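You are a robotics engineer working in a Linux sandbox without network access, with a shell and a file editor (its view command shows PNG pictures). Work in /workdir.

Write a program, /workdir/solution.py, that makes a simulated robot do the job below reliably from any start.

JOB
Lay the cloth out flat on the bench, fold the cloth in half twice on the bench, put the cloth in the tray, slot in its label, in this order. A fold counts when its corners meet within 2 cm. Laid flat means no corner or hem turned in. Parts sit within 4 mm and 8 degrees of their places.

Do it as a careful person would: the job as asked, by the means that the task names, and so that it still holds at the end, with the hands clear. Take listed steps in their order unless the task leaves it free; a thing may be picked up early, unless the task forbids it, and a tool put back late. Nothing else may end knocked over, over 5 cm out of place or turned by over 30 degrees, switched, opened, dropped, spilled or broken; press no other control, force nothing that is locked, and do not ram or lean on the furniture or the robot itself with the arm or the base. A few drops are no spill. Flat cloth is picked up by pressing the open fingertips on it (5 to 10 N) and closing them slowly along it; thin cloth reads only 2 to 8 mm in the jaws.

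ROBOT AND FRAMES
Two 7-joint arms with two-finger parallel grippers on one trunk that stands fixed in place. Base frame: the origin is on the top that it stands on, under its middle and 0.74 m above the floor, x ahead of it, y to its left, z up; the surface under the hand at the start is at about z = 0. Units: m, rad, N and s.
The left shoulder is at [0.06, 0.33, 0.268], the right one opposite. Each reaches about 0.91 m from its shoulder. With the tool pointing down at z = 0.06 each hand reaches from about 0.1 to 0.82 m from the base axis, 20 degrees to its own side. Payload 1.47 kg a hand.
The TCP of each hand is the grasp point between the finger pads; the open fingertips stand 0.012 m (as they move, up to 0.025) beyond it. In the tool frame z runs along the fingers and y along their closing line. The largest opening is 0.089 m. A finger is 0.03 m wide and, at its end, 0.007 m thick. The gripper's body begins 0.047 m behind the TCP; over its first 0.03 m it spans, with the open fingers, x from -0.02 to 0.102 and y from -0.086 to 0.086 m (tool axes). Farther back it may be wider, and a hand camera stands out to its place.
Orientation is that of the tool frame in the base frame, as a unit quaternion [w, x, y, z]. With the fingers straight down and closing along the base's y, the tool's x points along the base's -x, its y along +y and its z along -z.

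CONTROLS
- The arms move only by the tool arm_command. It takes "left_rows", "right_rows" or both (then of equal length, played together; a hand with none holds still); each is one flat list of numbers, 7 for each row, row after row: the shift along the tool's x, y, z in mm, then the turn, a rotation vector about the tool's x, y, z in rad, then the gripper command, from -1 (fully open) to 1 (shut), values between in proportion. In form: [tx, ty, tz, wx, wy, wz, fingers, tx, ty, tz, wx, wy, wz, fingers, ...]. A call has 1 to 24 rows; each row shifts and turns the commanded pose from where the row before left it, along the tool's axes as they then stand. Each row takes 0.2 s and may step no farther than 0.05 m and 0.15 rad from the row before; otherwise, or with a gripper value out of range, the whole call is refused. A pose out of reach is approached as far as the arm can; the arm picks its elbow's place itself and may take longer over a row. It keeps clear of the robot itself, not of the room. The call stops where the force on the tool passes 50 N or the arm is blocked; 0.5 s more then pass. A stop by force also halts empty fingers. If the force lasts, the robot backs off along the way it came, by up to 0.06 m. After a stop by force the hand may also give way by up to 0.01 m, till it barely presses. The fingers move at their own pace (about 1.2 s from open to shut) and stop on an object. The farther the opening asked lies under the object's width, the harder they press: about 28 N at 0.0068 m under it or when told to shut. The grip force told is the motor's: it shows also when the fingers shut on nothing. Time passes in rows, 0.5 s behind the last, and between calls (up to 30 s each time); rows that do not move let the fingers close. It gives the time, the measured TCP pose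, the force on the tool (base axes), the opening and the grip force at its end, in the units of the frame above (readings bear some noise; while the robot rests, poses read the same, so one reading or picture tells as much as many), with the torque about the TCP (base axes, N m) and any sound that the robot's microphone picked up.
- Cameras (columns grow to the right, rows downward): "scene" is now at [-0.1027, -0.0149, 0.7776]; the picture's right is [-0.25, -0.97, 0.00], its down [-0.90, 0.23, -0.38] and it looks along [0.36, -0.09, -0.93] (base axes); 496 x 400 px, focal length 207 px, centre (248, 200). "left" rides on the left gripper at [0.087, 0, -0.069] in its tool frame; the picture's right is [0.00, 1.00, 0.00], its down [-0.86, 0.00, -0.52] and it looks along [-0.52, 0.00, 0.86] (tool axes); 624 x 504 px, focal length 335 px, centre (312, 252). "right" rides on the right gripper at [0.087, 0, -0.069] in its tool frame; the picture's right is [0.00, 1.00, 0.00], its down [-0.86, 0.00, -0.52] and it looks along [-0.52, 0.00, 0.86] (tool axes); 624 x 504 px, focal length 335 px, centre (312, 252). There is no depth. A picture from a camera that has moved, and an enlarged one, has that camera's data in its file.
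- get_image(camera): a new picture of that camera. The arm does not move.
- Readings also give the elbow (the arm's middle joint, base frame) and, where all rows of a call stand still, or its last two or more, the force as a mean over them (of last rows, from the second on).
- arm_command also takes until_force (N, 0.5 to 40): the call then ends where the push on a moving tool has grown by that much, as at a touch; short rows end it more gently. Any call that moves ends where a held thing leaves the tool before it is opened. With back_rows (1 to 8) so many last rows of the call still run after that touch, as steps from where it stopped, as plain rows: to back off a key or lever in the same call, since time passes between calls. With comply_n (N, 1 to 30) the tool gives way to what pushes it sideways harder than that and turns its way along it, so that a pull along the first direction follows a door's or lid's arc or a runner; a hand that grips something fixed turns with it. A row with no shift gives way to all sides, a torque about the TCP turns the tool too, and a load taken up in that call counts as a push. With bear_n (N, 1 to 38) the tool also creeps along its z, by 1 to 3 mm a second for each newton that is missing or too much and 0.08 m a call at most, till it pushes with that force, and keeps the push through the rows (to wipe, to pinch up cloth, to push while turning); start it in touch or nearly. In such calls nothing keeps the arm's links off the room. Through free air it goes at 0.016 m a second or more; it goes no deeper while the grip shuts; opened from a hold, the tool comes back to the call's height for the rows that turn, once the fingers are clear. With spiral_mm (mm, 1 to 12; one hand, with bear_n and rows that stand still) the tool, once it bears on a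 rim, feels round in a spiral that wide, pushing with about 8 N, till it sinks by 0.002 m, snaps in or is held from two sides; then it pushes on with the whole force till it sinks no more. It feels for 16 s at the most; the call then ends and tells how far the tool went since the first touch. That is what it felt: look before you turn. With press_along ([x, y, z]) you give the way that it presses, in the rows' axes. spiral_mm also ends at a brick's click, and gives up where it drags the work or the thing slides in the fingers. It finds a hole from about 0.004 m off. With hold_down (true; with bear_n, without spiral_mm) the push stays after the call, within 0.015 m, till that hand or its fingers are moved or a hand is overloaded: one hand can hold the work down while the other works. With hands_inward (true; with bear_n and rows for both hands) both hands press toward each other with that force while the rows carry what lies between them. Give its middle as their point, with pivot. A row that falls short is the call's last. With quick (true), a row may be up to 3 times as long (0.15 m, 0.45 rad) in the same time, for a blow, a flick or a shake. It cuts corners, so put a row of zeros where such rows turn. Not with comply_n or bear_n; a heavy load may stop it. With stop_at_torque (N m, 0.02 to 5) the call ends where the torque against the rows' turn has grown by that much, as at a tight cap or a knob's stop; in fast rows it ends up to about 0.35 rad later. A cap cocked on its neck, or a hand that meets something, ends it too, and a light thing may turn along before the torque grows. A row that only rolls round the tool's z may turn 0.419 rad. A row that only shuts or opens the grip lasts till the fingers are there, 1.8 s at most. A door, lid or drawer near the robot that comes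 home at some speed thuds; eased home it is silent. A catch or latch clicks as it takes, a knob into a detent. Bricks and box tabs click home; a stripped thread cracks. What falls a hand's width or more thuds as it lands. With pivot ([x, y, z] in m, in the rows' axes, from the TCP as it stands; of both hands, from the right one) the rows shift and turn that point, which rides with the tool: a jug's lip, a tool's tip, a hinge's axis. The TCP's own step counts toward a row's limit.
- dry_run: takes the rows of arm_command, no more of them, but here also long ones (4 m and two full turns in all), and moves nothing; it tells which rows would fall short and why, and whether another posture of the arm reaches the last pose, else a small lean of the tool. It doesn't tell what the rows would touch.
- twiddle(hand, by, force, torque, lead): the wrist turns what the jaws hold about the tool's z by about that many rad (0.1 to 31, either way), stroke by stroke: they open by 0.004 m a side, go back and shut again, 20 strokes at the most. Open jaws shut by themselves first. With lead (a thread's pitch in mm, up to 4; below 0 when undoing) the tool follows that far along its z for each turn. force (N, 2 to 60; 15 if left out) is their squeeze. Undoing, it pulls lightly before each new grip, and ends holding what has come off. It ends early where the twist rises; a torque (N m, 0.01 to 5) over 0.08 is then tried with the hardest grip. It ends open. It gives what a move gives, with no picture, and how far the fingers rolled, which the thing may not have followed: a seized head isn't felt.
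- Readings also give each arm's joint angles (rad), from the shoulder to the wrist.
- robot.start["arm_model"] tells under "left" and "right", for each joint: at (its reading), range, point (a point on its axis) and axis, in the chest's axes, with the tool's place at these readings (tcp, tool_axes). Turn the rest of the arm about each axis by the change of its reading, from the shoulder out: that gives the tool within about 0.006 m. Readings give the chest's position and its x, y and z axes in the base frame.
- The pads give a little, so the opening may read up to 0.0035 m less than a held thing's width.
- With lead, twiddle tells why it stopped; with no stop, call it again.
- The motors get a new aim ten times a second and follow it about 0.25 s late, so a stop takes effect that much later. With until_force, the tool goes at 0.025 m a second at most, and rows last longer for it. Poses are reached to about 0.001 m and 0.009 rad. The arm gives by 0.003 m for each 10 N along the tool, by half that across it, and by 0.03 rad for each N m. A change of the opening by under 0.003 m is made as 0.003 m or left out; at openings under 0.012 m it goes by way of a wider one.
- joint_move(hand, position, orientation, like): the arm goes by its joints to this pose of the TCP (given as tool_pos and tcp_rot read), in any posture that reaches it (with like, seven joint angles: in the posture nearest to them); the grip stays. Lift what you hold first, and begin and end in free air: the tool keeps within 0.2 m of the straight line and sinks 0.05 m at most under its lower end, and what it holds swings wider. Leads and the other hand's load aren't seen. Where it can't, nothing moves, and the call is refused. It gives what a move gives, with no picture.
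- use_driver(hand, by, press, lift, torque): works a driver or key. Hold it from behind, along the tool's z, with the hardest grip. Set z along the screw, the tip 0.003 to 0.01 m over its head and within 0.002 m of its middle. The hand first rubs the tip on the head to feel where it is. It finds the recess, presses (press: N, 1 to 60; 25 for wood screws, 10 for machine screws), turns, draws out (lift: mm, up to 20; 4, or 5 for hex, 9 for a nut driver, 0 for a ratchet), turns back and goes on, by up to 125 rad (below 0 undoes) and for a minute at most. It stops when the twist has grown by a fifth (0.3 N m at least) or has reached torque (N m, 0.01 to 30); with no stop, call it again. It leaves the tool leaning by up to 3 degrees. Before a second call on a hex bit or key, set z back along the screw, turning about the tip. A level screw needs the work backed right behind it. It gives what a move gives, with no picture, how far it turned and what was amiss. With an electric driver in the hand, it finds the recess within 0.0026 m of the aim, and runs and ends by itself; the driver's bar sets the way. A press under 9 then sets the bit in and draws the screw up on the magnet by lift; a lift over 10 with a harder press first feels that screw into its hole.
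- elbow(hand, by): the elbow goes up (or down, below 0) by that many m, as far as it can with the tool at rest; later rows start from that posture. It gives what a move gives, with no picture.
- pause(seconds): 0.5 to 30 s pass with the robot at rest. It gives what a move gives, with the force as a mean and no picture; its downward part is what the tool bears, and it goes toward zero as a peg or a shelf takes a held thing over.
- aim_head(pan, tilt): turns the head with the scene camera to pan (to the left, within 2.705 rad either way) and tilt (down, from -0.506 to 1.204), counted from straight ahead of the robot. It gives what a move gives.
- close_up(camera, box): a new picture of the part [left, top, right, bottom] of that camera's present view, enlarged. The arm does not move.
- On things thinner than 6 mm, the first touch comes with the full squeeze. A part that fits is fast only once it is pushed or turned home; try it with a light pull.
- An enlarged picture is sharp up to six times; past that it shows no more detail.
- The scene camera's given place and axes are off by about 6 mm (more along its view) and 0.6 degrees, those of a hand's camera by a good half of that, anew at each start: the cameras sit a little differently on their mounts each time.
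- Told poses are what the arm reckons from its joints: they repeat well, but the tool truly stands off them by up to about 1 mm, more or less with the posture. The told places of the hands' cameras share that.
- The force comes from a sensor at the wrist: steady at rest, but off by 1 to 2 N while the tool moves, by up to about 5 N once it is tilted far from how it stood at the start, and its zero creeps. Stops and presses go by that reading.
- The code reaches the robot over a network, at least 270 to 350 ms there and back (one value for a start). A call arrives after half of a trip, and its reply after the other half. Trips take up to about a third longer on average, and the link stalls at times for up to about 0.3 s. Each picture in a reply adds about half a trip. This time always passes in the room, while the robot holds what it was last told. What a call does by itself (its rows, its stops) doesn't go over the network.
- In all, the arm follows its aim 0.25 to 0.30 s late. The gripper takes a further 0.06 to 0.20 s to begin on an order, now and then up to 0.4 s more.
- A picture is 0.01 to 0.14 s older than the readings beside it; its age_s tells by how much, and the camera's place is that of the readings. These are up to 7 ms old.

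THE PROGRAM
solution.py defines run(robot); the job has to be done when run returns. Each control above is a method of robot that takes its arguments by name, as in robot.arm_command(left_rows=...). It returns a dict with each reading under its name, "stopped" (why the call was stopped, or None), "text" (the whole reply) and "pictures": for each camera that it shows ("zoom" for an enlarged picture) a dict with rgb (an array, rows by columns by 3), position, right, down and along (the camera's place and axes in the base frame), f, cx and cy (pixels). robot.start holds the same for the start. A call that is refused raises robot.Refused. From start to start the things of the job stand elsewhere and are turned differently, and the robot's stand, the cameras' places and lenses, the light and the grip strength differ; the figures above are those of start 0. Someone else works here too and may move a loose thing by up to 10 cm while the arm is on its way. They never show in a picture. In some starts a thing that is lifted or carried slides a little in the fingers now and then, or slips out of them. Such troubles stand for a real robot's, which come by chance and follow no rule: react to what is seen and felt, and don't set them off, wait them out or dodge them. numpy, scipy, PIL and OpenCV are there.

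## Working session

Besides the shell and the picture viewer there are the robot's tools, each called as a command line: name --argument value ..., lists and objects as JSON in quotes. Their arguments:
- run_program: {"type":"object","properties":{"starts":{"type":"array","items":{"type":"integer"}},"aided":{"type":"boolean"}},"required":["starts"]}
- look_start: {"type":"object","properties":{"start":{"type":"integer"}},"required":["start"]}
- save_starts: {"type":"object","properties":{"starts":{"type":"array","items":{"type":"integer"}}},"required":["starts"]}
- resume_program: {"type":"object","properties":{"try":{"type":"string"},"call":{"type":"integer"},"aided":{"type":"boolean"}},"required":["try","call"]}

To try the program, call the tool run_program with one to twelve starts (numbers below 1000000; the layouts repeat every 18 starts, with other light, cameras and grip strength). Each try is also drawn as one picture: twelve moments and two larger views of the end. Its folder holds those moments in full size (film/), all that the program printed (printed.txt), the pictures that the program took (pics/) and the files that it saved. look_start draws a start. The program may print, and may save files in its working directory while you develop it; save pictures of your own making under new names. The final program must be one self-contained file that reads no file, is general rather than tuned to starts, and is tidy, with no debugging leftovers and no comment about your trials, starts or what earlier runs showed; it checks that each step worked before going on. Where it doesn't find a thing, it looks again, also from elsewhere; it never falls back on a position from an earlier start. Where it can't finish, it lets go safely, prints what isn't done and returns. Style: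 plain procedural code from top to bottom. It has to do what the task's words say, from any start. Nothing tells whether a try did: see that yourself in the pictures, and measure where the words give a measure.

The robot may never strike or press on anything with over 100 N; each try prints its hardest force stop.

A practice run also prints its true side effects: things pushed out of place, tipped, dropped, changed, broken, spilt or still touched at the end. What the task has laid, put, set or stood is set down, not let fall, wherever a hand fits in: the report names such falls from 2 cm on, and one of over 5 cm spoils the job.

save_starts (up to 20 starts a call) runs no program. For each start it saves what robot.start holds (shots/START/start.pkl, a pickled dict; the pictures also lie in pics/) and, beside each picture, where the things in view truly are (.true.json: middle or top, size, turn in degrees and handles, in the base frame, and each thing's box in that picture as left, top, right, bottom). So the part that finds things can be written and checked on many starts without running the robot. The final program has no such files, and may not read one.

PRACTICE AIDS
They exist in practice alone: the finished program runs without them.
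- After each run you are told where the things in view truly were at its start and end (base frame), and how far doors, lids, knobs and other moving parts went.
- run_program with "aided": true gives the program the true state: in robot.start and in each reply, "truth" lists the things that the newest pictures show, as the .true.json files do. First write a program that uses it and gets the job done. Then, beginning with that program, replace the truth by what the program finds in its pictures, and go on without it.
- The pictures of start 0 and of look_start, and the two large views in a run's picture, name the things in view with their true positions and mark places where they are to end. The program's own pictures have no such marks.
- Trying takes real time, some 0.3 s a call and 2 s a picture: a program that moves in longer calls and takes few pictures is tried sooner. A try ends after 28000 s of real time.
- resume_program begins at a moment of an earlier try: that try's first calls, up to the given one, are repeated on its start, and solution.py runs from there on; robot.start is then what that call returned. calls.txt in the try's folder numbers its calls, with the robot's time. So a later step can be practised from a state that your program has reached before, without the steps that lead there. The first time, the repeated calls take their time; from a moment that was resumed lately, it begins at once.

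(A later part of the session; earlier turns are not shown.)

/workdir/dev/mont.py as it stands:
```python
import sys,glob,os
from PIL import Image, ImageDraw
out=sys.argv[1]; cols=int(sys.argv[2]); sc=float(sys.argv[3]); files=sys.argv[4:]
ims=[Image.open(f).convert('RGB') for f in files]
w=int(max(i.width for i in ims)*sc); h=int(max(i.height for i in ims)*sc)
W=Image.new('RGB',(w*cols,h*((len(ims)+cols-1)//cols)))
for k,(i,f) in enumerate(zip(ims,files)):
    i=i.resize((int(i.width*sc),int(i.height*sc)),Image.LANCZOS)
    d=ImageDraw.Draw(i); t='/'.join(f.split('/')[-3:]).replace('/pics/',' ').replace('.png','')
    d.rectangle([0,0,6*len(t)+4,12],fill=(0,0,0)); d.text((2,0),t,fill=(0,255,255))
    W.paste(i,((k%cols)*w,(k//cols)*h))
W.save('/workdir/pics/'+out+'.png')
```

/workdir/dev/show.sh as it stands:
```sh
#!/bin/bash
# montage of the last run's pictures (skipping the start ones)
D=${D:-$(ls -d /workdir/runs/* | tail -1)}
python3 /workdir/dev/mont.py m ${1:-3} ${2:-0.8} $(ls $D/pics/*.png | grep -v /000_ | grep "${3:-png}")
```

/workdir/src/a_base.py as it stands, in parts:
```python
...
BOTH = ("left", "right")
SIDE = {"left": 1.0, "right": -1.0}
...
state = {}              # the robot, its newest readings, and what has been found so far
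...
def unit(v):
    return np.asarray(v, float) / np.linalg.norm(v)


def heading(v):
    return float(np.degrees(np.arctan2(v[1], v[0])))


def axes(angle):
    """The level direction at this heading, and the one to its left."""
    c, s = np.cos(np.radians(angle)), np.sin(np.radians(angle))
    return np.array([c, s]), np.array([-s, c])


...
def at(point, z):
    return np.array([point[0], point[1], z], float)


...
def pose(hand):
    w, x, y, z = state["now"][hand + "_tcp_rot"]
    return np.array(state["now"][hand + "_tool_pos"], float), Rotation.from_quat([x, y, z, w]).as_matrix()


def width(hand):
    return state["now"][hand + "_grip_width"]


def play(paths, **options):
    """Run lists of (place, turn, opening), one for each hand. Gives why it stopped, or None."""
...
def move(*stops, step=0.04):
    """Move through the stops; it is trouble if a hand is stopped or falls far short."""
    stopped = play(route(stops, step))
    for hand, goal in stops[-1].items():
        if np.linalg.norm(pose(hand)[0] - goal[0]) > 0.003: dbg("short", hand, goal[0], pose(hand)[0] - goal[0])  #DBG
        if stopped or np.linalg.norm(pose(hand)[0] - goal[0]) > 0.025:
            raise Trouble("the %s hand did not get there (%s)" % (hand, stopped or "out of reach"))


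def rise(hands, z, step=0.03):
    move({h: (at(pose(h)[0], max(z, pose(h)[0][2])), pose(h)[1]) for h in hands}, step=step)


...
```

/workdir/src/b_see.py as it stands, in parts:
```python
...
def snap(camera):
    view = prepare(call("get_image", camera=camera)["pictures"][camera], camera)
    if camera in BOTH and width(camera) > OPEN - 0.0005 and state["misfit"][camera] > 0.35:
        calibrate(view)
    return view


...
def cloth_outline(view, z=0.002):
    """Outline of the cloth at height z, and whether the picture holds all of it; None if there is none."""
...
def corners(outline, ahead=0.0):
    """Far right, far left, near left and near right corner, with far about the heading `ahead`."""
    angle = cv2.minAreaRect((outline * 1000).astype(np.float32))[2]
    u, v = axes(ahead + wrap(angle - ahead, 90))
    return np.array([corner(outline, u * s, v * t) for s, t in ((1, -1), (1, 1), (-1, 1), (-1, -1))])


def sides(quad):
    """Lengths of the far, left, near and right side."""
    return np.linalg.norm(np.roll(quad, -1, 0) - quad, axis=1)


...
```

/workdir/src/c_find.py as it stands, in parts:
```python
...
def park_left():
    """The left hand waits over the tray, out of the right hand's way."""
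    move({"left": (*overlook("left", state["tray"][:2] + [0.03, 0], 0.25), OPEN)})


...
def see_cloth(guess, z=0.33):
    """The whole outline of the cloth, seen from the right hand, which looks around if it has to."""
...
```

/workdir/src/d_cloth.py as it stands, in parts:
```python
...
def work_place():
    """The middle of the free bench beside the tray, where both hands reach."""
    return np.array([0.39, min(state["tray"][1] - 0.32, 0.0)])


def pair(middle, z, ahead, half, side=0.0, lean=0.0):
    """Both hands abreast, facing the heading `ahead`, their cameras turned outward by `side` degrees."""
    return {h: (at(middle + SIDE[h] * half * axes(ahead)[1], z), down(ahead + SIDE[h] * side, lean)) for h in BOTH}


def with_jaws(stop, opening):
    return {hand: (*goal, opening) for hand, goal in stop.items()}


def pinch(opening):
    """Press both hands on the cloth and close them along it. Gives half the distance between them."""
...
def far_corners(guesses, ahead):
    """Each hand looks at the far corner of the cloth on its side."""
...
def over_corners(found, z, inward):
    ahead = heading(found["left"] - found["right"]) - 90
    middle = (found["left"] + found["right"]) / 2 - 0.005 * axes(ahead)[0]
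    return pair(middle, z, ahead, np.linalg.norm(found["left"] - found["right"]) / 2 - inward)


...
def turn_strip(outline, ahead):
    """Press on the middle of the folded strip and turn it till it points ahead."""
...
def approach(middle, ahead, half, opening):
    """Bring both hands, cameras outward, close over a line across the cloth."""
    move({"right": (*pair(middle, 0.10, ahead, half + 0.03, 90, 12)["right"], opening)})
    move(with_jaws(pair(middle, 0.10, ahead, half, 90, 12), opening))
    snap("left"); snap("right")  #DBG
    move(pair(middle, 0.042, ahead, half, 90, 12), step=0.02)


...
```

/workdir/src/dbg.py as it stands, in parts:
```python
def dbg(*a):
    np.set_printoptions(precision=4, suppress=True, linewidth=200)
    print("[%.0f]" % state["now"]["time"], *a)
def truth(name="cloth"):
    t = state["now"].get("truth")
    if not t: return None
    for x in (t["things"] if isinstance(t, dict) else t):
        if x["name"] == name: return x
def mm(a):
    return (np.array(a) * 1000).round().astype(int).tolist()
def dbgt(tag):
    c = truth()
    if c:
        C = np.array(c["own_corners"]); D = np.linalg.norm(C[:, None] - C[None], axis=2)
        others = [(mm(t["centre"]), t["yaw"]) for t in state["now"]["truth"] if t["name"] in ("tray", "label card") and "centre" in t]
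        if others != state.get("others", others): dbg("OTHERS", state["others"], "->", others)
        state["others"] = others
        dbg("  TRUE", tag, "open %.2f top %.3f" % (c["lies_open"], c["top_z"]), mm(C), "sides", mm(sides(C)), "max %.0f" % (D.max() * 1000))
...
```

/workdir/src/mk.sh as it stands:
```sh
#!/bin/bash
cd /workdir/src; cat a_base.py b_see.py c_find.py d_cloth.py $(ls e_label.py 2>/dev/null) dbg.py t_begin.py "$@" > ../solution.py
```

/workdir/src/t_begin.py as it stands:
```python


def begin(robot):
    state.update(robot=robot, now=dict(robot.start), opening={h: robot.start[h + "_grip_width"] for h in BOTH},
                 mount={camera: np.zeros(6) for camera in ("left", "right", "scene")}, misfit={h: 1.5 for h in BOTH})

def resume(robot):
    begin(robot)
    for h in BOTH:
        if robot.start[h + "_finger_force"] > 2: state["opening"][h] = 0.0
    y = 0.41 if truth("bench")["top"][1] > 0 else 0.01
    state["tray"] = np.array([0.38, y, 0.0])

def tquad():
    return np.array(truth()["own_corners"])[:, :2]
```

View /workdir/pics/m.png

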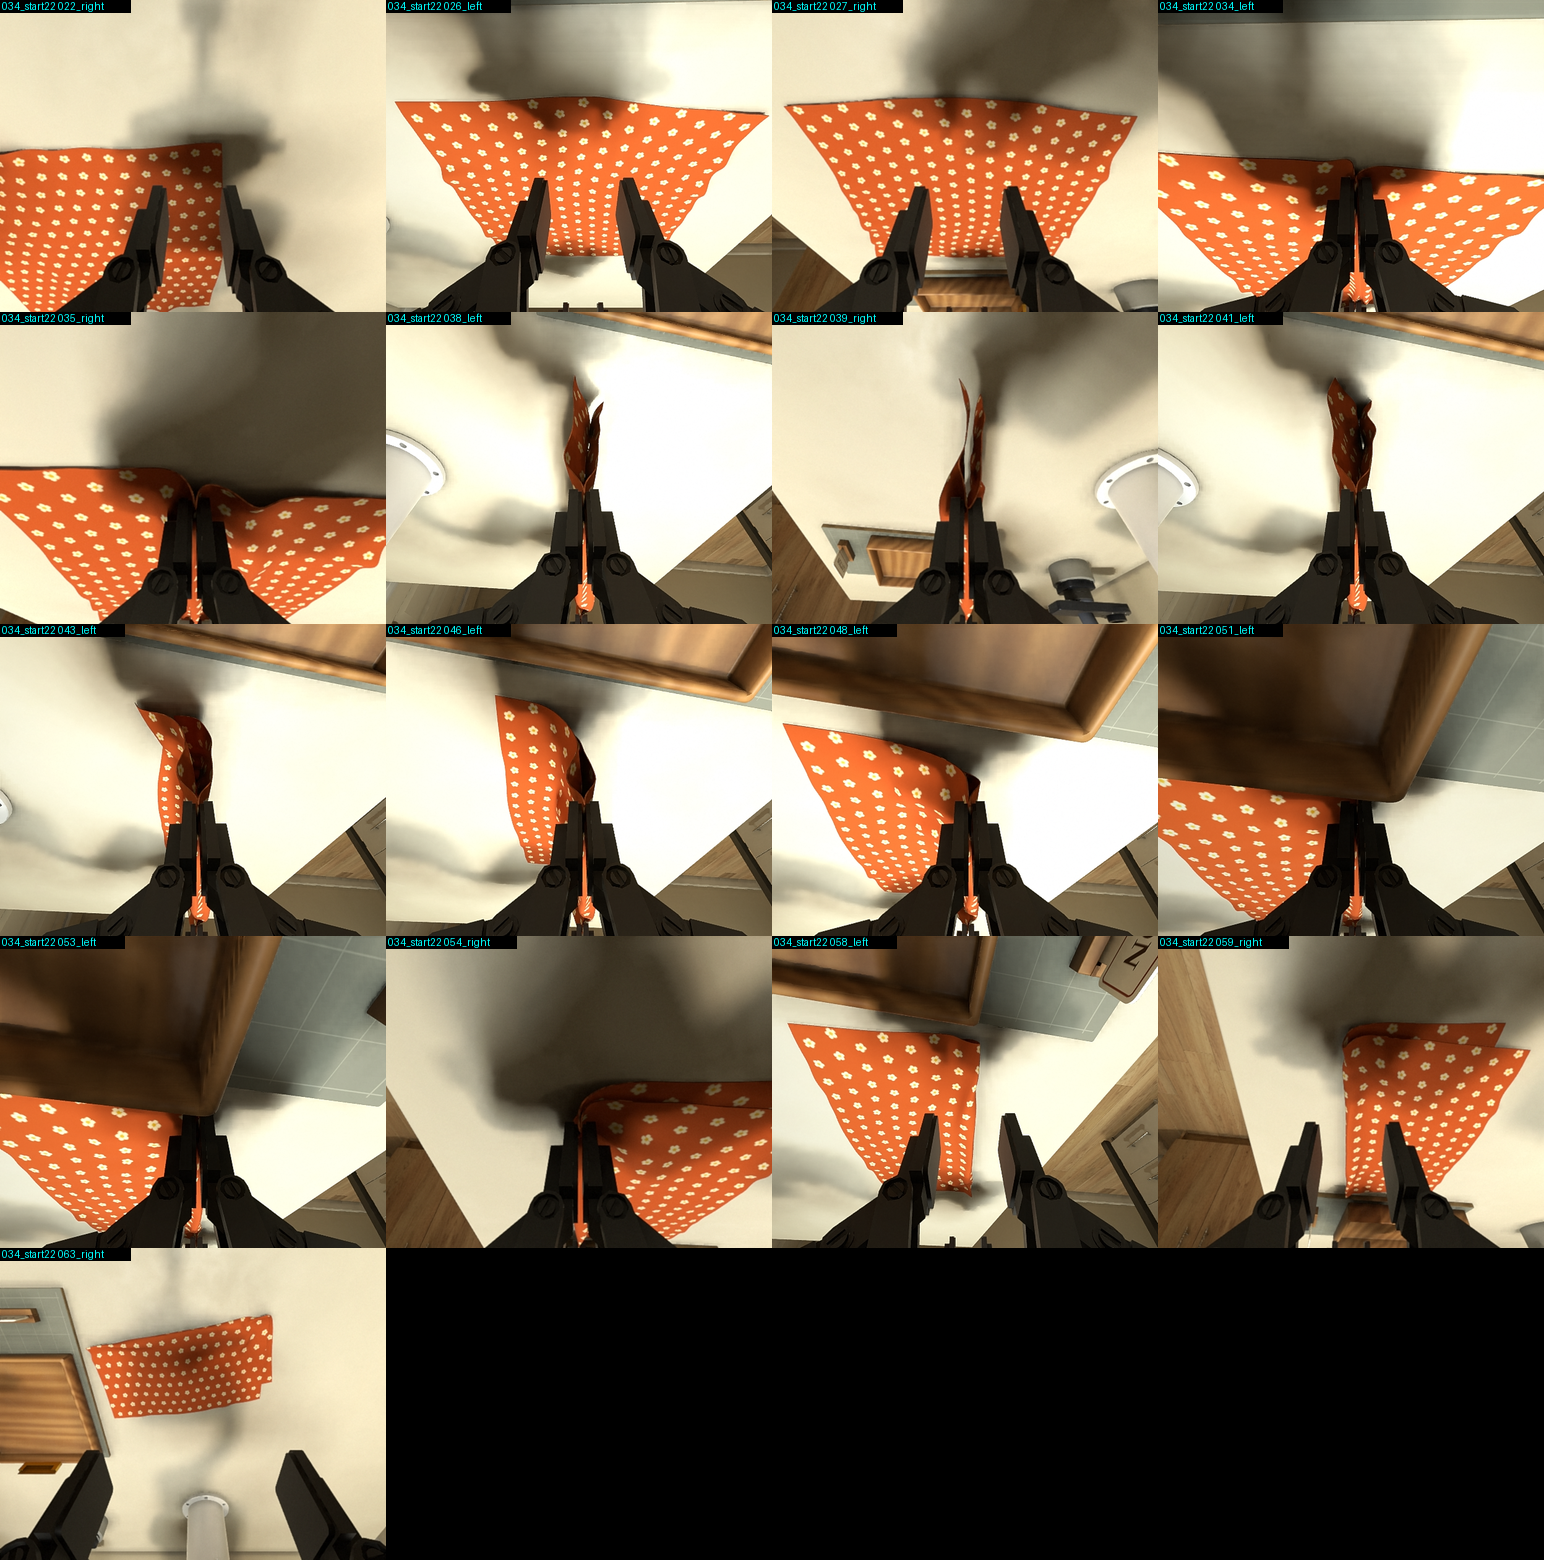

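```bash
cd /workdir && python3 - <<'EOF'
from PIL import Image
L=[('runs/034_start22/pics/035_right.png',(200,170,480,340)),('runs/034_start22/pics/034_left.png',(200,170,480,340)),('runs/034_start22/pics/039_right.png',(170,80,450,310)),('runs/034_start22/pics/026_left.png',(0,140,280,400)),('runs/009_start0/pics/027_right.png',(230,150,430,330)),('runs/009_start0/pics/035_right.png',(230,220,430,400))]
W=Image.new('RGB',(1600,1500))
for k,(f,b) in enumerate(L):
    i=Image.open(f).crop(b); s=min(800/i.width,500/i.height); i=i.resize((int(i.width*s),int(i.height*s)),Image.BICUBIC); W.paste(i,((k%2)*800,(k//2)*500))
W.save('pics/m.png')
EOF
for r in 014 015 016 017 018 019 020 021 022 023 024 025 026 027 028; do echo "== $r"; grep -E "open [01]\." runs/${r}_start0/printed.txt | cut -c1-170 | tail -4; done; grep TRUE runs/032_start21/printed.txt | cut -c1-200
```

```text
== 014
pic a left open 0.32 top 0.137 C [[548, -335, 2], [515, -445, 113], [434, -366, 12], [428, -318, 1]] sides [160.0, 152.0, 50.0, 121.0] {}
pic a left open 0.28 top 0.049 C [[548, -334, 1], [526, -321, 1], [434, -366, 9], [427, -318, 1]] sides [26.0, 103.0, 49.0, 122.0] {}
pic a left open 0.28 top 0.049 C [[548, -335, 1], [548, -328, 1], [434, -366, 10], [426, -317, 1]] sides [7.0, 121.0, 50.0, 123.0] {}
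pic e right open 0.28 top 0.049 C [[548, -335, 1], [548, -328, 1], [434, -366, 10], [426, -317, 1]] sides [7.0, 121.0, 50.0, 123.0] {}
== 015
pic a right open 0.42 top 0.034 C [[470, -448, 1], [425, -178, 2], [425, -176, 1], [475, -422, 4]] sides [274.0, 2.0, 251.0, 27.0] {}
pic a right open 0.38 top 0.090 C [[462, -442, 36], [436, -204, 2], [433, -200, 1], [467, -427, 43]] sides [242.0, 5.0, 233.0, 17.0] {}
== 016
pic a right open 0.08 top 0.198 C [[497, -248, 55], [483, -213, 56], [478, -231, 39], [487, -242, 48]] sides [38.0, 25.0, 17.0, 14.0] {}
pic a right open 0.24 top 0.062 C [[550, -336, 2], [513, -318, 4], [499, -309, 2], [503, -320, 1]] sides [41.0, 17.0, 12.0, 50.0] {}
pic a right open 0.29 top 0.019 C [[550, -336, 2], [513, -318, 4], [499, -309, 2], [503, -320, 1]] sides [41.0, 17.0, 12.0, 50.0] {}
pic e right open 0.29 top 0.019 C [[550, -336, 2], [513, -318, 4], [499, -309, 2], [503, -320, 1]] sides [41.0, 17.0, 12.0, 50.0] {}
== 017
== 018
== 019
pic e right open 0.48 top 0.025 C [[538, -188, 3], [248, -182, 2], [247, -180, 1], [536, -187, 1]] sides [290.0, 2.0, 289.0, 3.0] {}
== 020
open 0.26 top 0.124 C [[350, -186, 94], [471, -183, 1], [493, -200, 1], [355, -187, 78]] sides [153.0, 28.0, 159.0, 17.0] {}
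pic a left open 0.22 top 0.036 C [[462, -186, 6], [472, -182, 1], [493, -200, 1], [474, -187, 3]] sides [12.0, 28.0, 23.0, 12.0] {}
pic a left open 0.25 top 0.035 C [[464, -170, 1], [472, -182, 1], [493, -200, 1], [480, -187, 1]] sides [14.0, 28.0, 18.0, 23.0] {}
pic e right open 0.25 top 0.035 C [[464, -170, 1], [472, -182, 1], [493, -200, 1], [480, -187, 1]] sides [14.0, 28.0, 18.0, 23.0] {}
== 021
open 0.48 top 0.020 C [[463, -441, 2], [392, -170, 2], [420, -160, 2], [474, -440, 1]] sides [280.0, 30.0, 285.0, 11.0] {}
open 0.48 top 0.015 C [[465, -440, 2], [394, -169, 2], [420, -160, 2], [474, -440, 1]] sides [280.0, 28.0, 285.0, 9.0] {}
open 0.50 top 0.014 C [[492, -437, 1], [423, -162, 2], [425, -159, 1], [479, -440, 1]] sides [284.0, 4.0, 286.0, 13.0] {}
open 0.50 top 0.014 C [[492, -438, 1], [420, -160, 2], [425, -158, 1], [480, -440, 1]] sides [287.0, 5.0, 287.0, 12.0] {}
== 022
pic a left open 0.50 top 0.017 C [[439, -446, 1], [386, -171, 2], [424, -160, 2], [473, -446, 1]] sides [280.0, 40.0, 290.0, 34.0] {}
pic a left open 0.51 top 0.015 C [[442, -449, 2], [410, -165, 3], [427, -159, 1], [474, -445, 1]] sides [286.0, 18.0, 290.0, 32.0] {}
pic q right open 0.51 top 0.015 C [[442, -449, 2], [410, -165, 3], [427, -159, 1], [474, -445, 1]] sides [286.0, 18.0, 290.0, 32.0] {}
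pic q right open 0.51 top 0.015 C [[529, -222, 2], [242, -196, 3], [240, -178, 2], [531, -191, 1]] sides [288.0, 18.0, 291.0, 31.0] {}
== 023
pic a left open 0.48 top 0.028 C [[442, -423, 6], [376, -195, 5], [373, -170, 2], [445, -443, 1]] sides [237.0, 25.0, 282.0, 21.0] {}
pic a left open 0.48 top 0.020 C [[442, -419, 1], [376, -196, 2], [373, -170, 2], [445, -443, 1]] sides [233.0, 26.0, 282.0, 24.0] {}
pic a left open 0.49 top 0.018 C [[453, -443, 1], [374, -171, 2], [372, -167, 1], [447, -447, 1]] sides [283.0, 5.0, 290.0, 7.0] {}
pic q right open 0.49 top 0.018 C [[453, -443, 1], [374, -171, 2], [372, -167, 1], [447, -447, 1]] sides [283.0, 5.0, 290.0, 7.0] {}
== 024
pic q right open 0.49 top 0.012 C [[554, -179, 1], [268, -180, 2], [264, -181, 1], [557, -195, 1]] sides [286.0, 4.0, 293.0, 16.0] {}
pic q right open 0.49 top 0.012 C [[554, -179, 1], [268, -180, 2], [264, -181, 1], [557, -195, 1]] sides [286.0, 4.0, 293.0, 16.0] {}
== 025
pic a left open 0.07 top 0.165 C [[384, -178, 20], [364, -187, 16], [366, -186, 13], [381, -197, 17]] sides [22.0, 4.0, 19.0, 19.0] {}
pic a left open 0.22 top 0.036 C [[412, -170, 1], [400, -181, 2], [398, -182, 1], [402, -197, 1]] sides [16.0, 2.0, 16.0, 29.0] {}
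pic a left open 0.26 top 0.017 C [[411, -170, 1], [400, -182, 2], [397, -183, 1], [402, -197, 1]] sides [16.0, 3.0, 15.0, 28.0] {}
pic q right open 0.26 top 0.017 C [[411, -170, 1], [400, -182, 2], [397, -183, 1], [402, -197, 1]] sides [16.0, 3.0, 15.0, 28.0] {}
== 026
pic a left open 0.26 top 0.014 C [[411, -170, 1], [399, -182, 2], [397, -183, 1], [401, -197, 1]] sides [17.0, 2.0, 15.0, 29.0] {}
pic a left open 0.18 top 0.034 C [[437, -166, 1], [426, -181, 3], [423, -180, 2], [425, -194, 1]] sides [19.0, 3.0, 14.0, 30.0] {}
pic a left open 0.08 top 0.168 C [[459, -168, 44], [435, -192, 43], [434, -192, 37], [448, -184, 43]] sides [34.0, 6.0, 17.0, 19.0] {}
open 0.08 top 0.168 C [[457, -169, 44], [436, -192, 43], [435, -192, 37], [450, -184, 43]] sides [31.0, 6.0, 18.0, 17.0] {}
== 027
pic a left open 0.07 top 0.175 C [[454, -180, 116], [446, -193, 129], [453, -199, 116], [450, -211, 111]] sides [20.0, 16.0, 13.0, 32.0] {}
pic a left open 0.19 top 0.048 C [[358, 54, 14], [343, 71, 17], [343, 66, 15], [346, 56, 15]] sides [23.0, 5.0, 10.0, 12.0] {}
pic a left open 0.22 top 0.046 C [[351, 39, 17], [310, 68, 18], [318, 64, 15], [324, 57, 15]] sides [50.0, 9.0, 9.0, 33.0] {}
pic q right open 0.22 top 0.046 C [[351, 39, 17], [310, 68, 18], [318, 64, 15], [324, 57, 15]] sides [50.0, 9.0, 9.0, 33.0] {}
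== 028
[9]   TRUE seen open 0.60 top 0.030 [[414, -409, 3], [447, -204, 5], [157, -186, 1], [149, -324, 1]] sides [208, 291, 138, 278] max 340
[27]   TRUE seen open 0.95 top 0.009 [[512, -164, 3], [545, 113, 5], [249, 149, 1], [238, -130, 1]] sides [279, 298, 279, 276] max 409
[32]   TRUE corners open 0.95 top 0.009 [[512, -164, 3], [545, 113, 5], [249, 149, 1], [238, -130, 1]] sides [279, 298, 279, 276] max 409
[57]   TRUE corners open 0.45 top 0.102 [[368, -116, 78], [364, 118, 79], [401, 141, 2], [396, -134, 1]] sides [234, 88, 275, 84] max 275
[73]   TRUE seen open 0.48 top 0.027 [[405, -136, 1], [405, 144, 2], [405, 152, 1], [397, -142, 1]] sides [280, 8, 294, 10] max 294
[90]   TRUE seen open 0.49 top 0.025 [[547, 132, 1], [260, 124, 3], [256, 132, 2], [551, 124, 1]] sides [287, 9, 295, 9] max 295
[123]   TRUE hang open 0.09 top 0.164 [[372, 132, 20], [358, 103, 18], [370, 127, 14], [372, 123, 16]] sides [32, 27, 5, 10] max 32
[140]   TRUE seen open 0.24 top 0.034 [[423, 128, 1], [391, 110, 1], [390, 127, 1], [425, 125, 2]] sides [37, 17, 35, 4] max 37
[162]   TRUE hang open 0.09 top 0.202 [[442, 110, 65], [428, 103, 77], [424, 127, 72], [438, 116, 77]] sides [20, 25, 18, 14] max 26
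[168]   TRUE over tray open 0.10 top 0.212 [[312, 426, 69], [294, 429, 89], [295, 456, 79], [299, 436, 83]] sides [27, 29, 21, 22] max 36
[174]   TRUE laid open 0.16 top 0.060 [[341, 428, 15], [336, 445, 18], [331, 467, 16], [337, 443, 15]] sides [18, 23, 25, 16] max 40
[185]   TRUE in tray open 0.21 top 0.053 [[340, 429, 15], [331, 448, 18], [327, 469, 17], [334, 444, 15]] sides [21, 21, 26, 16] max 42
```

View /workdir/pics/m.png

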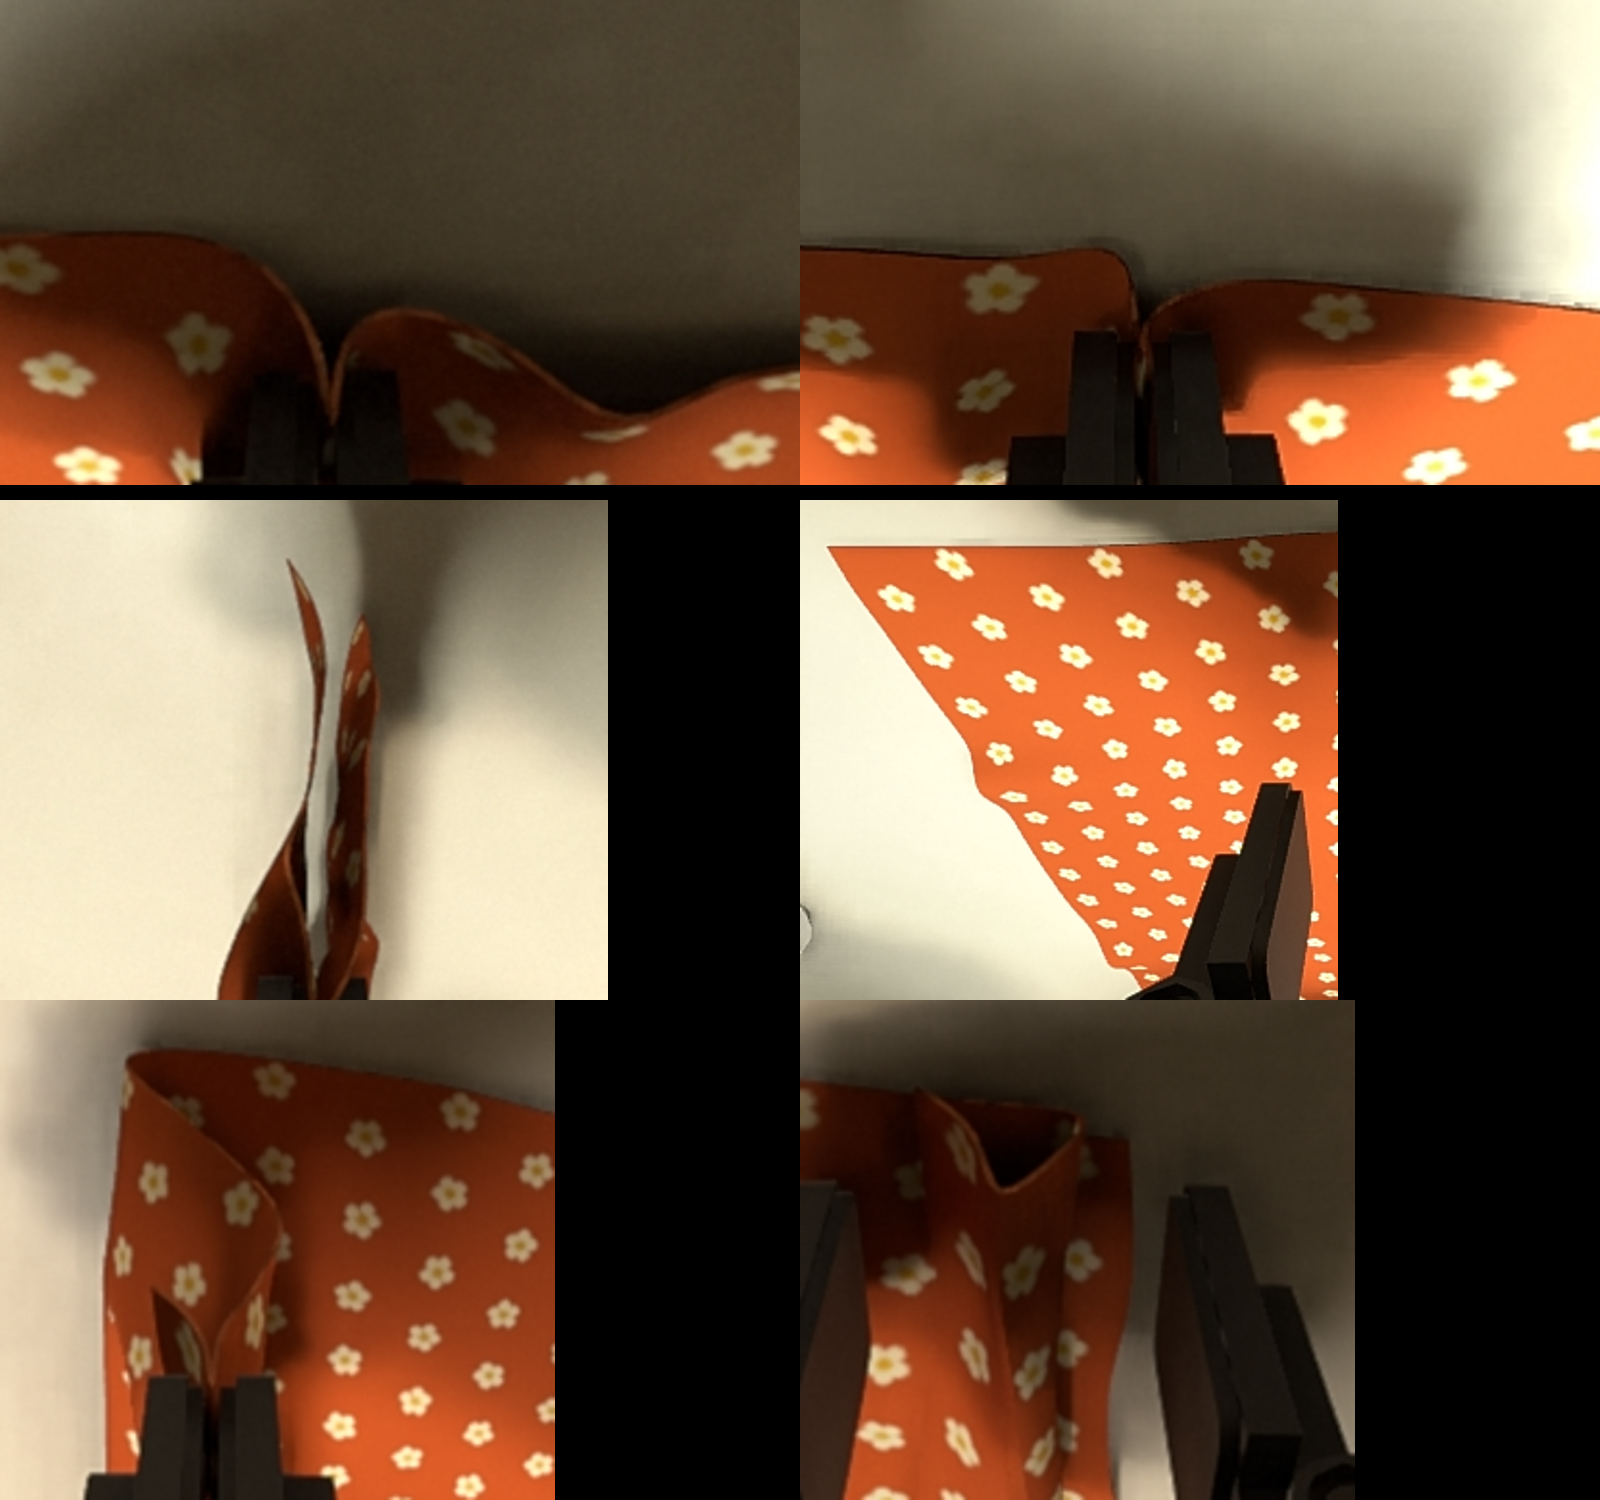

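```bash
cd /workdir/src && tail -3 ../runs/019_start0/calls.txt; tail -8 ../runs/019_start0/printed.txt | cut -c1-180; cat >> dbg.py <<'EOF'
def rel(tag):
    C = np.array(truth()["own_corners"]); D = np.linalg.norm(C[:, None] - C[None], axis=2)
    dbg("%-10s" % tag, "mean", mm(C.mean(0)), "rel", mm(C - C.mean(0)), "pairs %.0f %.0f max %.0f top %.0f" % (D[0, 3] * 1000, D[1, 2] * 1000, D.max() * 1000, truth()["top_z"] * 1000))
EOF
cat > t_x.py <<'EOF'

def lay(o, ahead, half, steps):
    u = axes(ahead)[0]
    for f, z in steps:
        move(pair(o + f * u, z, ahead, half, 90, 12), step=0.012); snap("left"); rel("%.3f %.3f" % (f, z))

def run(robot):
    resume(robot)
    park_left()
    outline = see_cloth(np.array([0.39, -0.26]), 0.28)
    quad = corners(outline)
    ahead = heading(quad[1] - quad[2])
    u, v = axes(ahead)
    across = (quad[1] + quad[2] - quad[0] - quad[3]) @ v / 2
    middle = (quad[1] + quad[2]) / 2 - across / 2 * v - 0.003 * u
    approach(middle, ahead, across / 2 - 0.02, 0.06)
    half = pinch(0.06) - 0.001
    snap("left"); snap("right"); dbgt("pinched")
    top = middle - 0.06 * u
    move(pair(middle, 0.05, ahead, half, 90, 12), pair(middle, 0.17, ahead, half, 90, 12), pair(top, 0.18, ahead, half, 90, 12), step=0.015)
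    snap("left"); snap("right"); rel("hang")
    lay(top, ahead, half, ((0.015, 0.16), (0.06, 0.145), (0.10, 0.115), (0.15, 0.07), (0.19, 0.037), (0.20, 0.035)))
    play({h: [(*pose(h), 0.04)] * 3 for h in BOTH})
    rise(BOTH, 0.10, 0.015); snap("left"); snap("right"); rel("up")
    park_left()
    see_cloth(top + [0.13, 0], 0.2)
EOF
./mk.sh t_x.py
```

```text
37 83.4 s arm_command
38 85.4 s arm_command
39 85.7 s get_image
  go right t=74.4 [ 0.3799 -0.314   0.04  ] err mm [-0.1  0.1  0.6] rot 0.004 F [0.2, -0.6, -0.1] w 0.0597 0.0
stopped: stopped in row 8 (right hand): the force on the tool changed by as muc
   touch right t=76.8 [0.3803, -0.3141, 0.0227] F [0.1, 0.0, 1.0] w 0.0597 0.2
   dragged right t=82.1 [0.3901, -0.2507, 0.0224] F [-0.2, -0.8, 3.4] w 0.0597 0.6
  go right t=83.4 [ 0.3901 -0.2507  0.1   ] err mm [-0.6  0.3 -1.1] rot 0.003 F [0.1, -0.2, 0.0] w 0.0888 0.2
  go right t=85.4 [ 0.52 -0.28  0.25] err mm [ 1.1 -1.3 -0.4] rot 0.007 F [0.0, 0.2, -0.2] w 0.0888 0.1
pic e right open 0.48 top 0.025 C [[538, -188, 3], [248, -182, 2], [247, -180, 1], [536, -187, 1]] sides [290.0, 2.0, 289.0, 3.0] {}
17.164306640625
```

resume_program --try "019_start0" --call 39 --aided true

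```text
start 0: the program ran to its end; ended at 142 s after 35 calls; force stops 0; side effects: none; picture: runs/035_start0/film.png
truly, at the start (base frame, m): cloth middle [0.198, -0.669, 0.006], its own corners [[0.308, -0.799, 0.003], [0.356, -0.597, 0.005], [0.068, -0.557, 0.001], [0.05, -0.694, 0.001]], 60% lying open; bench top [0.225, -0.22, 0.0], turned 90.0 degrees; tray top [0.38, 0.01, 0.014], turned 90.0 degrees; label card middle [0.55, -0.03, 0.035], turned 90.0 degrees; tray middle [0.38, 0.01, 0.037], turned 90.0 degrees; fabric project board middle [0.42, 0.01, 0.012], turned 90.0 degrees
truly, at the end (base frame, m): cloth middle [0.468, -0.249, 0.005], its own corners [[0.417, -0.149, 0.001], [0.41, -0.174, 0.003], [0.375, -0.219, 0.009], [0.391, -0.224, 0.001]], 29% lying open; bench top [0.225, -0.22, 0.0], turned 90.0 degrees; tray top [0.38, 0.01, 0.014], turned 90.0 degrees; label card middle [0.55, -0.03, 0.035], turned 90.0 degrees; tray middle [0.38, 0.01, 0.037], turned 90.0 degrees; fabric project board middle [0.42, 0.01, 0.012], turned 90.0 degrees
[90] calibrate right [ 2.3  2.1 -2.1 -4.  -1.1 -3.6] 6.13
[90]   TRUE seen open 0.48 top 0.025 [[538, -188, 3], [248, -182, 2], [247, -180, 1], [536, -187, 1]] sides [290, 2, 289, 3] max 291
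[90] seen [[545, -309], [537, -185], [253, -180], [250, -317]] [125, 284, 137, 295] 0.0375
[103] touch left [ 0.3904 -0.2021  0.0255]
[106] touch right [ 0.39   -0.2937  0.0251]
[110]    pinch left [0.3909, -0.2048, 0.0291] F [-1.5, -0.2, 7.7] w 0.0089 q [0.939, 0.681, 0.061, 1.737, 0.169, 0.548, 2.395]
[110]    pinch right [0.3912, -0.2939, 0.0289] F [0.0, -0.6, 8.4] w 0.0069 q [-0.168, 0.003, 0.232, 2.738, 0.503, 0.419, 1.185]
[110]   TRUE pinched open 0.39 top 0.027 [[514, -187, 5], [274, -182, 2], [272, -182, 1], [512, -184, 1]] sides [240, 2, 240, 5] max 242
[115] short left [ 0.3314 -0.2031  0.18  ] [ 0.0001  0.0012 -0.005 ]
[115] short right [ 0.33   -0.2902  0.18  ] [-0.001  -0.0001 -0.0036]
[115] hang       mean [331, -197, 16] rel [[9, 35, 11], [-1, 10, 15], [-10, -23, -12], [1, -24, -14]] pairs 65 44 max 65 top 175
[118] 0.015 0.160 mean [332, -197, 8] rel [[28, 36, 5], [4, 11, 8], [-33, -22, -7], [0, -24, -7]] pairs 67 52 max 85 top 158
[120] 0.060 0.145 mean [354, -199, 2] rel [[26, 39, 0], [14, 12, 1], [-35, -25, 0], [-6, -25, -1]] pairs 72 61 max 88 top 144
[122] 0.100 0.115 mean [361, -194, 3] rel [[29, 41, -2], [7, 18, -2], [-27, -30, 5], [-9, -31, -2]] pairs 81 59 max 91 top 114
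[125] 0.150 0.070 mean [369, -196, 4] rel [[24, 45, -1], [4, 15, -2], [-24, -30, 4], [-5, -31, -3]] pairs 81 53 max 89 top 70
[127] 0.190 0.037 mean [398, -196, 3] rel [[18, 45, -2], [10, 17, 0], [-22, -30, 5], [-5, -31, -2]] pairs 79 57 max 85 top 38
[129] 0.200 0.035 mean [407, -197, 3] rel [[15, 44, -2], [11, 18, 0], [-21, -29, 5], [-6, -33, -2]] pairs 80 57 max 82 top 35
[133] up         mean [398, -191, 3] rel [[19, 42, -2], [12, 17, 0], [-23, -28, 6], [-7, -33, -2]] pairs 79 57 max 82 top 25
[141] calibrate right [ 2.3  2.5 -2.5 -0.9 -2.8 -6.2] 0.56
[141]   TRUE seen open 0.29 top 0.025 [[417, -149, 1], [410, -174, 3], [375, -219, 9], [391, -224, 1]] sides [26, 57, 19, 79] max 82
[141] seen [[541, -319], [548, -169], [417, -150], [395, -331]] [150, 133, 183, 147] 0.0236
```

```bash
cd /workdir && cat runs/035*/printed.txt | grep -v short | cut -c1-170; dev/show.sh 4 0.62
```

```text
[90] calibrate right [ 2.3  2.1 -2.1 -4.  -1.1 -3.6] 6.13
[90]   TRUE seen open 0.48 top 0.025 [[538, -188, 3], [248, -182, 2], [247, -180, 1], [536, -187, 1]] sides [290, 2, 289, 3] max 291
[90] seen [[545, -309], [537, -185], [253, -180], [250, -317]] [125, 284, 137, 295] 0.0375
[103] touch left [ 0.3904 -0.2021  0.0255]
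[106] touch right [ 0.39   -0.2937  0.0251]
[110]    pinch left [0.3909, -0.2048, 0.0291] F [-1.5, -0.2, 7.7] w 0.0089 q [0.939, 0.681, 0.061, 1.737, 0.169, 0.548, 2.395]
[110]    pinch right [0.3912, -0.2939, 0.0289] F [0.0, -0.6, 8.4] w 0.0069 q [-0.168, 0.003, 0.232, 2.738, 0.503, 0.419, 1.185]
[110]   TRUE pinched open 0.39 top 0.027 [[514, -187, 5], [274, -182, 2], [272, -182, 1], [512, -184, 1]] sides [240, 2, 240, 5] max 242
[115] hang       mean [331, -197, 16] rel [[9, 35, 11], [-1, 10, 15], [-10, -23, -12], [1, -24, -14]] pairs 65 44 max 65 top 175
[118] 0.015 0.160 mean [332, -197, 8] rel [[28, 36, 5], [4, 11, 8], [-33, -22, -7], [0, -24, -7]] pairs 67 52 max 85 top 158
[120] 0.060 0.145 mean [354, -199, 2] rel [[26, 39, 0], [14, 12, 1], [-35, -25, 0], [-6, -25, -1]] pairs 72 61 max 88 top 144
[122] 0.100 0.115 mean [361, -194, 3] rel [[29, 41, -2], [7, 18, -2], [-27, -30, 5], [-9, -31, -2]] pairs 81 59 max 91 top 114
[125] 0.150 0.070 mean [369, -196, 4] rel [[24, 45, -1], [4, 15, -2], [-24, -30, 4], [-5, -31, -3]] pairs 81 53 max 89 top 70
[127] 0.190 0.037 mean [398, -196, 3] rel [[18, 45, -2], [10, 17, 0], [-22, -30, 5], [-5, -31, -2]] pairs 79 57 max 85 top 38
[129] 0.200 0.035 mean [407, -197, 3] rel [[15, 44, -2], [11, 18, 0], [-21, -29, 5], [-6, -33, -2]] pairs 80 57 max 82 top 35
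[133] up         mean [398, -191, 3] rel [[19, 42, -2], [12, 17, 0], [-23, -28, 6], [-7, -33, -2]] pairs 79 57 max 82 top 25
[141] calibrate right [ 2.3  2.5 -2.5 -0.9 -2.8 -6.2] 0.56
[141]   TRUE seen open 0.29 top 0.025 [[417, -149, 1], [410, -174, 3], [375, -219, 9], [391, -224, 1]] sides [26, 57, 19, 79] max 82
[141] seen [[541, -319], [548, -169], [417, -150], [395, -331]] [150, 133, 183, 147] 0.0236
```

View /workdir/pics/m.png

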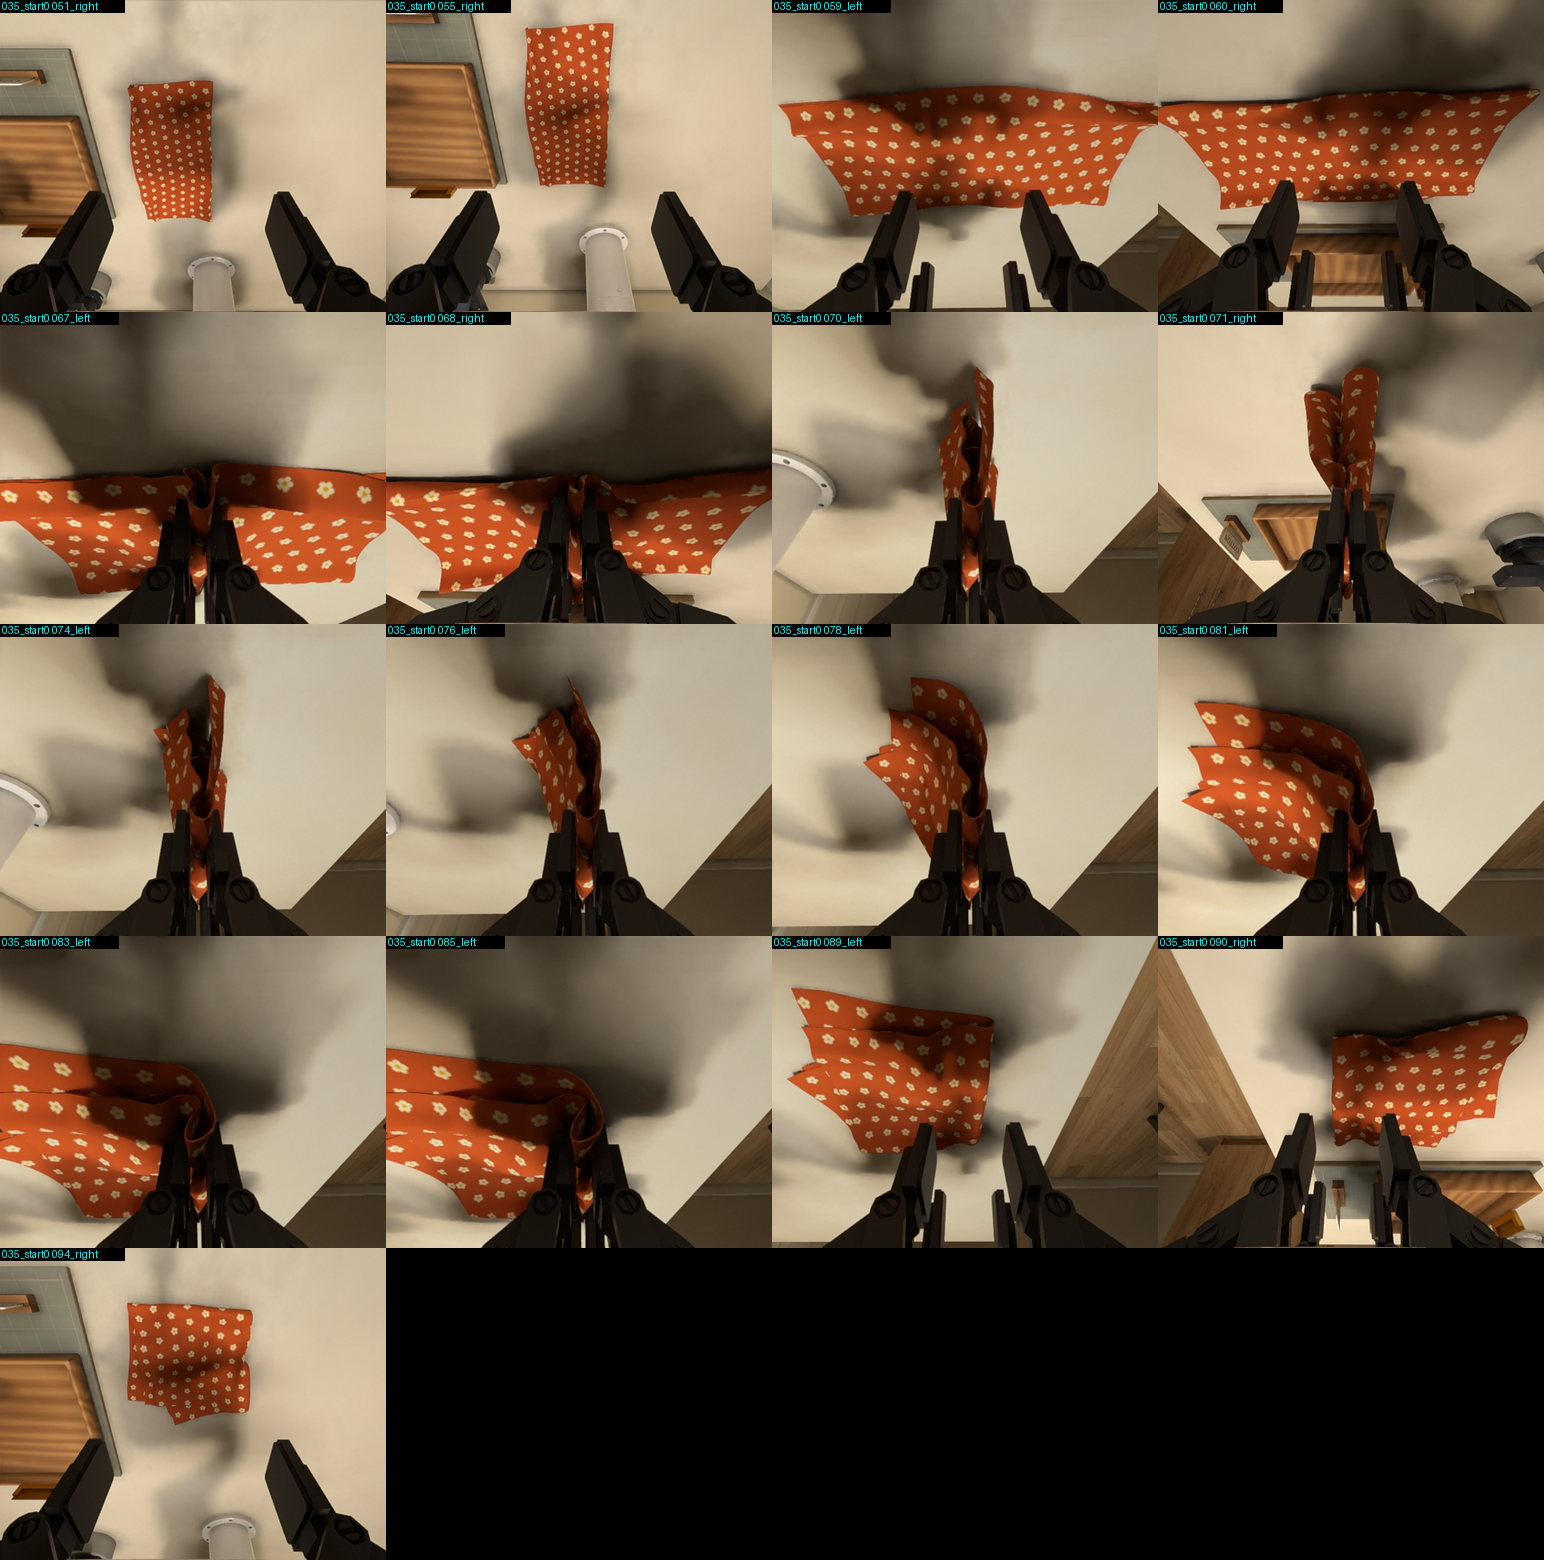

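```bash
cd /workdir/src && sed -i 's/^        if np.linalg.norm(pose(hand)\[0\] - goal\[0\]) > 0.003: dbg/        if np.linalg.norm(pose(hand)[0] - goal[0]) > 0.008: dbg/' a_base.py && cat >> dbg.py <<'EOF'
def dpull(tag):
    l, r = pose("left")[0], pose("right")[0]; d = unit(l - r); n = state["now"]
    dbg("   %s apart %.1f pull %.1f %.1f w %.1f %.1f z %.0f %.0f" % (tag, np.linalg.norm(l - r) * 1000, -np.dot(n["left_wrist_force"], d), np.dot(n["right_wrist_force"], d), width("left") * 1000, width("right") * 1000, l[2] * 1000, r[2] * 1000))
def strip(tag):
    C = np.array(truth()["own_corners"]); v = unit((C[1] + C[2] - C[0] - C[3])[:2]); u = np.array([v[1], -v[0]])
    e = lambda a, b: mm([(C[a] - C[b])[:2] @ u, (C[a] - C[b])[:2] @ v])
    dbg("%-10s" % tag, "top-bottom (ahead, left): right", e(0, 3), "left", e(1, 2), "len", mm(sides(C)[[0, 2]]), "top %.0f" % (truth()["top_z"] * 1000))
EOF
cat > t_x.py <<'EOF'

def first_fold(outline):
    quad = corners(outline)
    found, ahead = {"right": quad[0], "left": quad[1]}, heading(quad[1] - quad[0]) - 90
    move({"right": with_jaws(over_corners(found, 0.12, 0.024), 0.03)["right"]})
    move(with_jaws(over_corners(found, 0.09, 0.024), 0.03))
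    found = far_corners(found, ahead)
    move(over_corners(found, 0.036, 0.024), step=0.02)
    half = pinch(0.03) + 0.002
    dpull("pinched")
    middle = (pose("left")[0] + pose("right")[0])[:2] / 2
    top = work_place() + [0.07, 0.0]
    turned = -58 * top[1]
    u = axes(turned)[0]
    move(pair(middle, 0.06, ahead, half), pair(top, 0.32, turned, half), step=0.025)
    dpull("lifted"); snap("left"); dbgt("hang")
    move(*[pair(top - back * u, z, turned, half) for back, z in ((0.02, 0.29), (0.185, 0.135), (0.10, 0.115))], step=0.015)
    dpull("laid")
    found = far_corners(found, turned)
    ahead = heading(found["left"] - found["right"]) - 90
    u, v = axes(ahead)
    middle = (found["left"] + found["right"]) / 2 - 0.005 * u
    move(pair(middle - 0.03 * u, 0.07, ahead, half), pair(middle, 0.045, ahead, half), step=0.012)
    dpull("over"); snap("left"); snap("right"); strip("over")
    move(pair(middle, 0.029, ahead, half - 0.004), step=0.005)
    play({h: [(*pose(h), 0.0)] * 4 for h in BOTH}, bear_n=3)
    dpull("down"); snap("left"); strip("down")
    play({h: [(pose(h)[0] + at(SIDE[h] * v, 0) * 0.011 * k, pose(h)[1], 0.03 * k) for k in (0.25, 0.5, 0.75, 1)]
          for h in BOTH}, bear_n=3)
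    rise(BOTH, 0.08, 0.015)
    snap("left"); snap("right"); strip("up")
    park_left()
    return see_cloth(middle - 0.07 * u, 0.28), ahead

def run(robot):
    resume(robot)
    outline, ahead = first_fold(cloth_outline(snap("right"))[0])
    turn_strip(outline, ahead); strip("turned")
EOF
./mk.sh t_x.py; cat > /workdir/dev/last.sh <<'EOF'
#!/bin/bash
D=${D:-$(ls -d /workdir/runs/* | tail -1)}
grep -vE "calibrate|touch|  pinch (left|right)|swing|find " $D/printed.txt | cut -c1-${1:-170}
EOF
chmod +x /workdir/dev/last.sh
```

```text
(no output)
```

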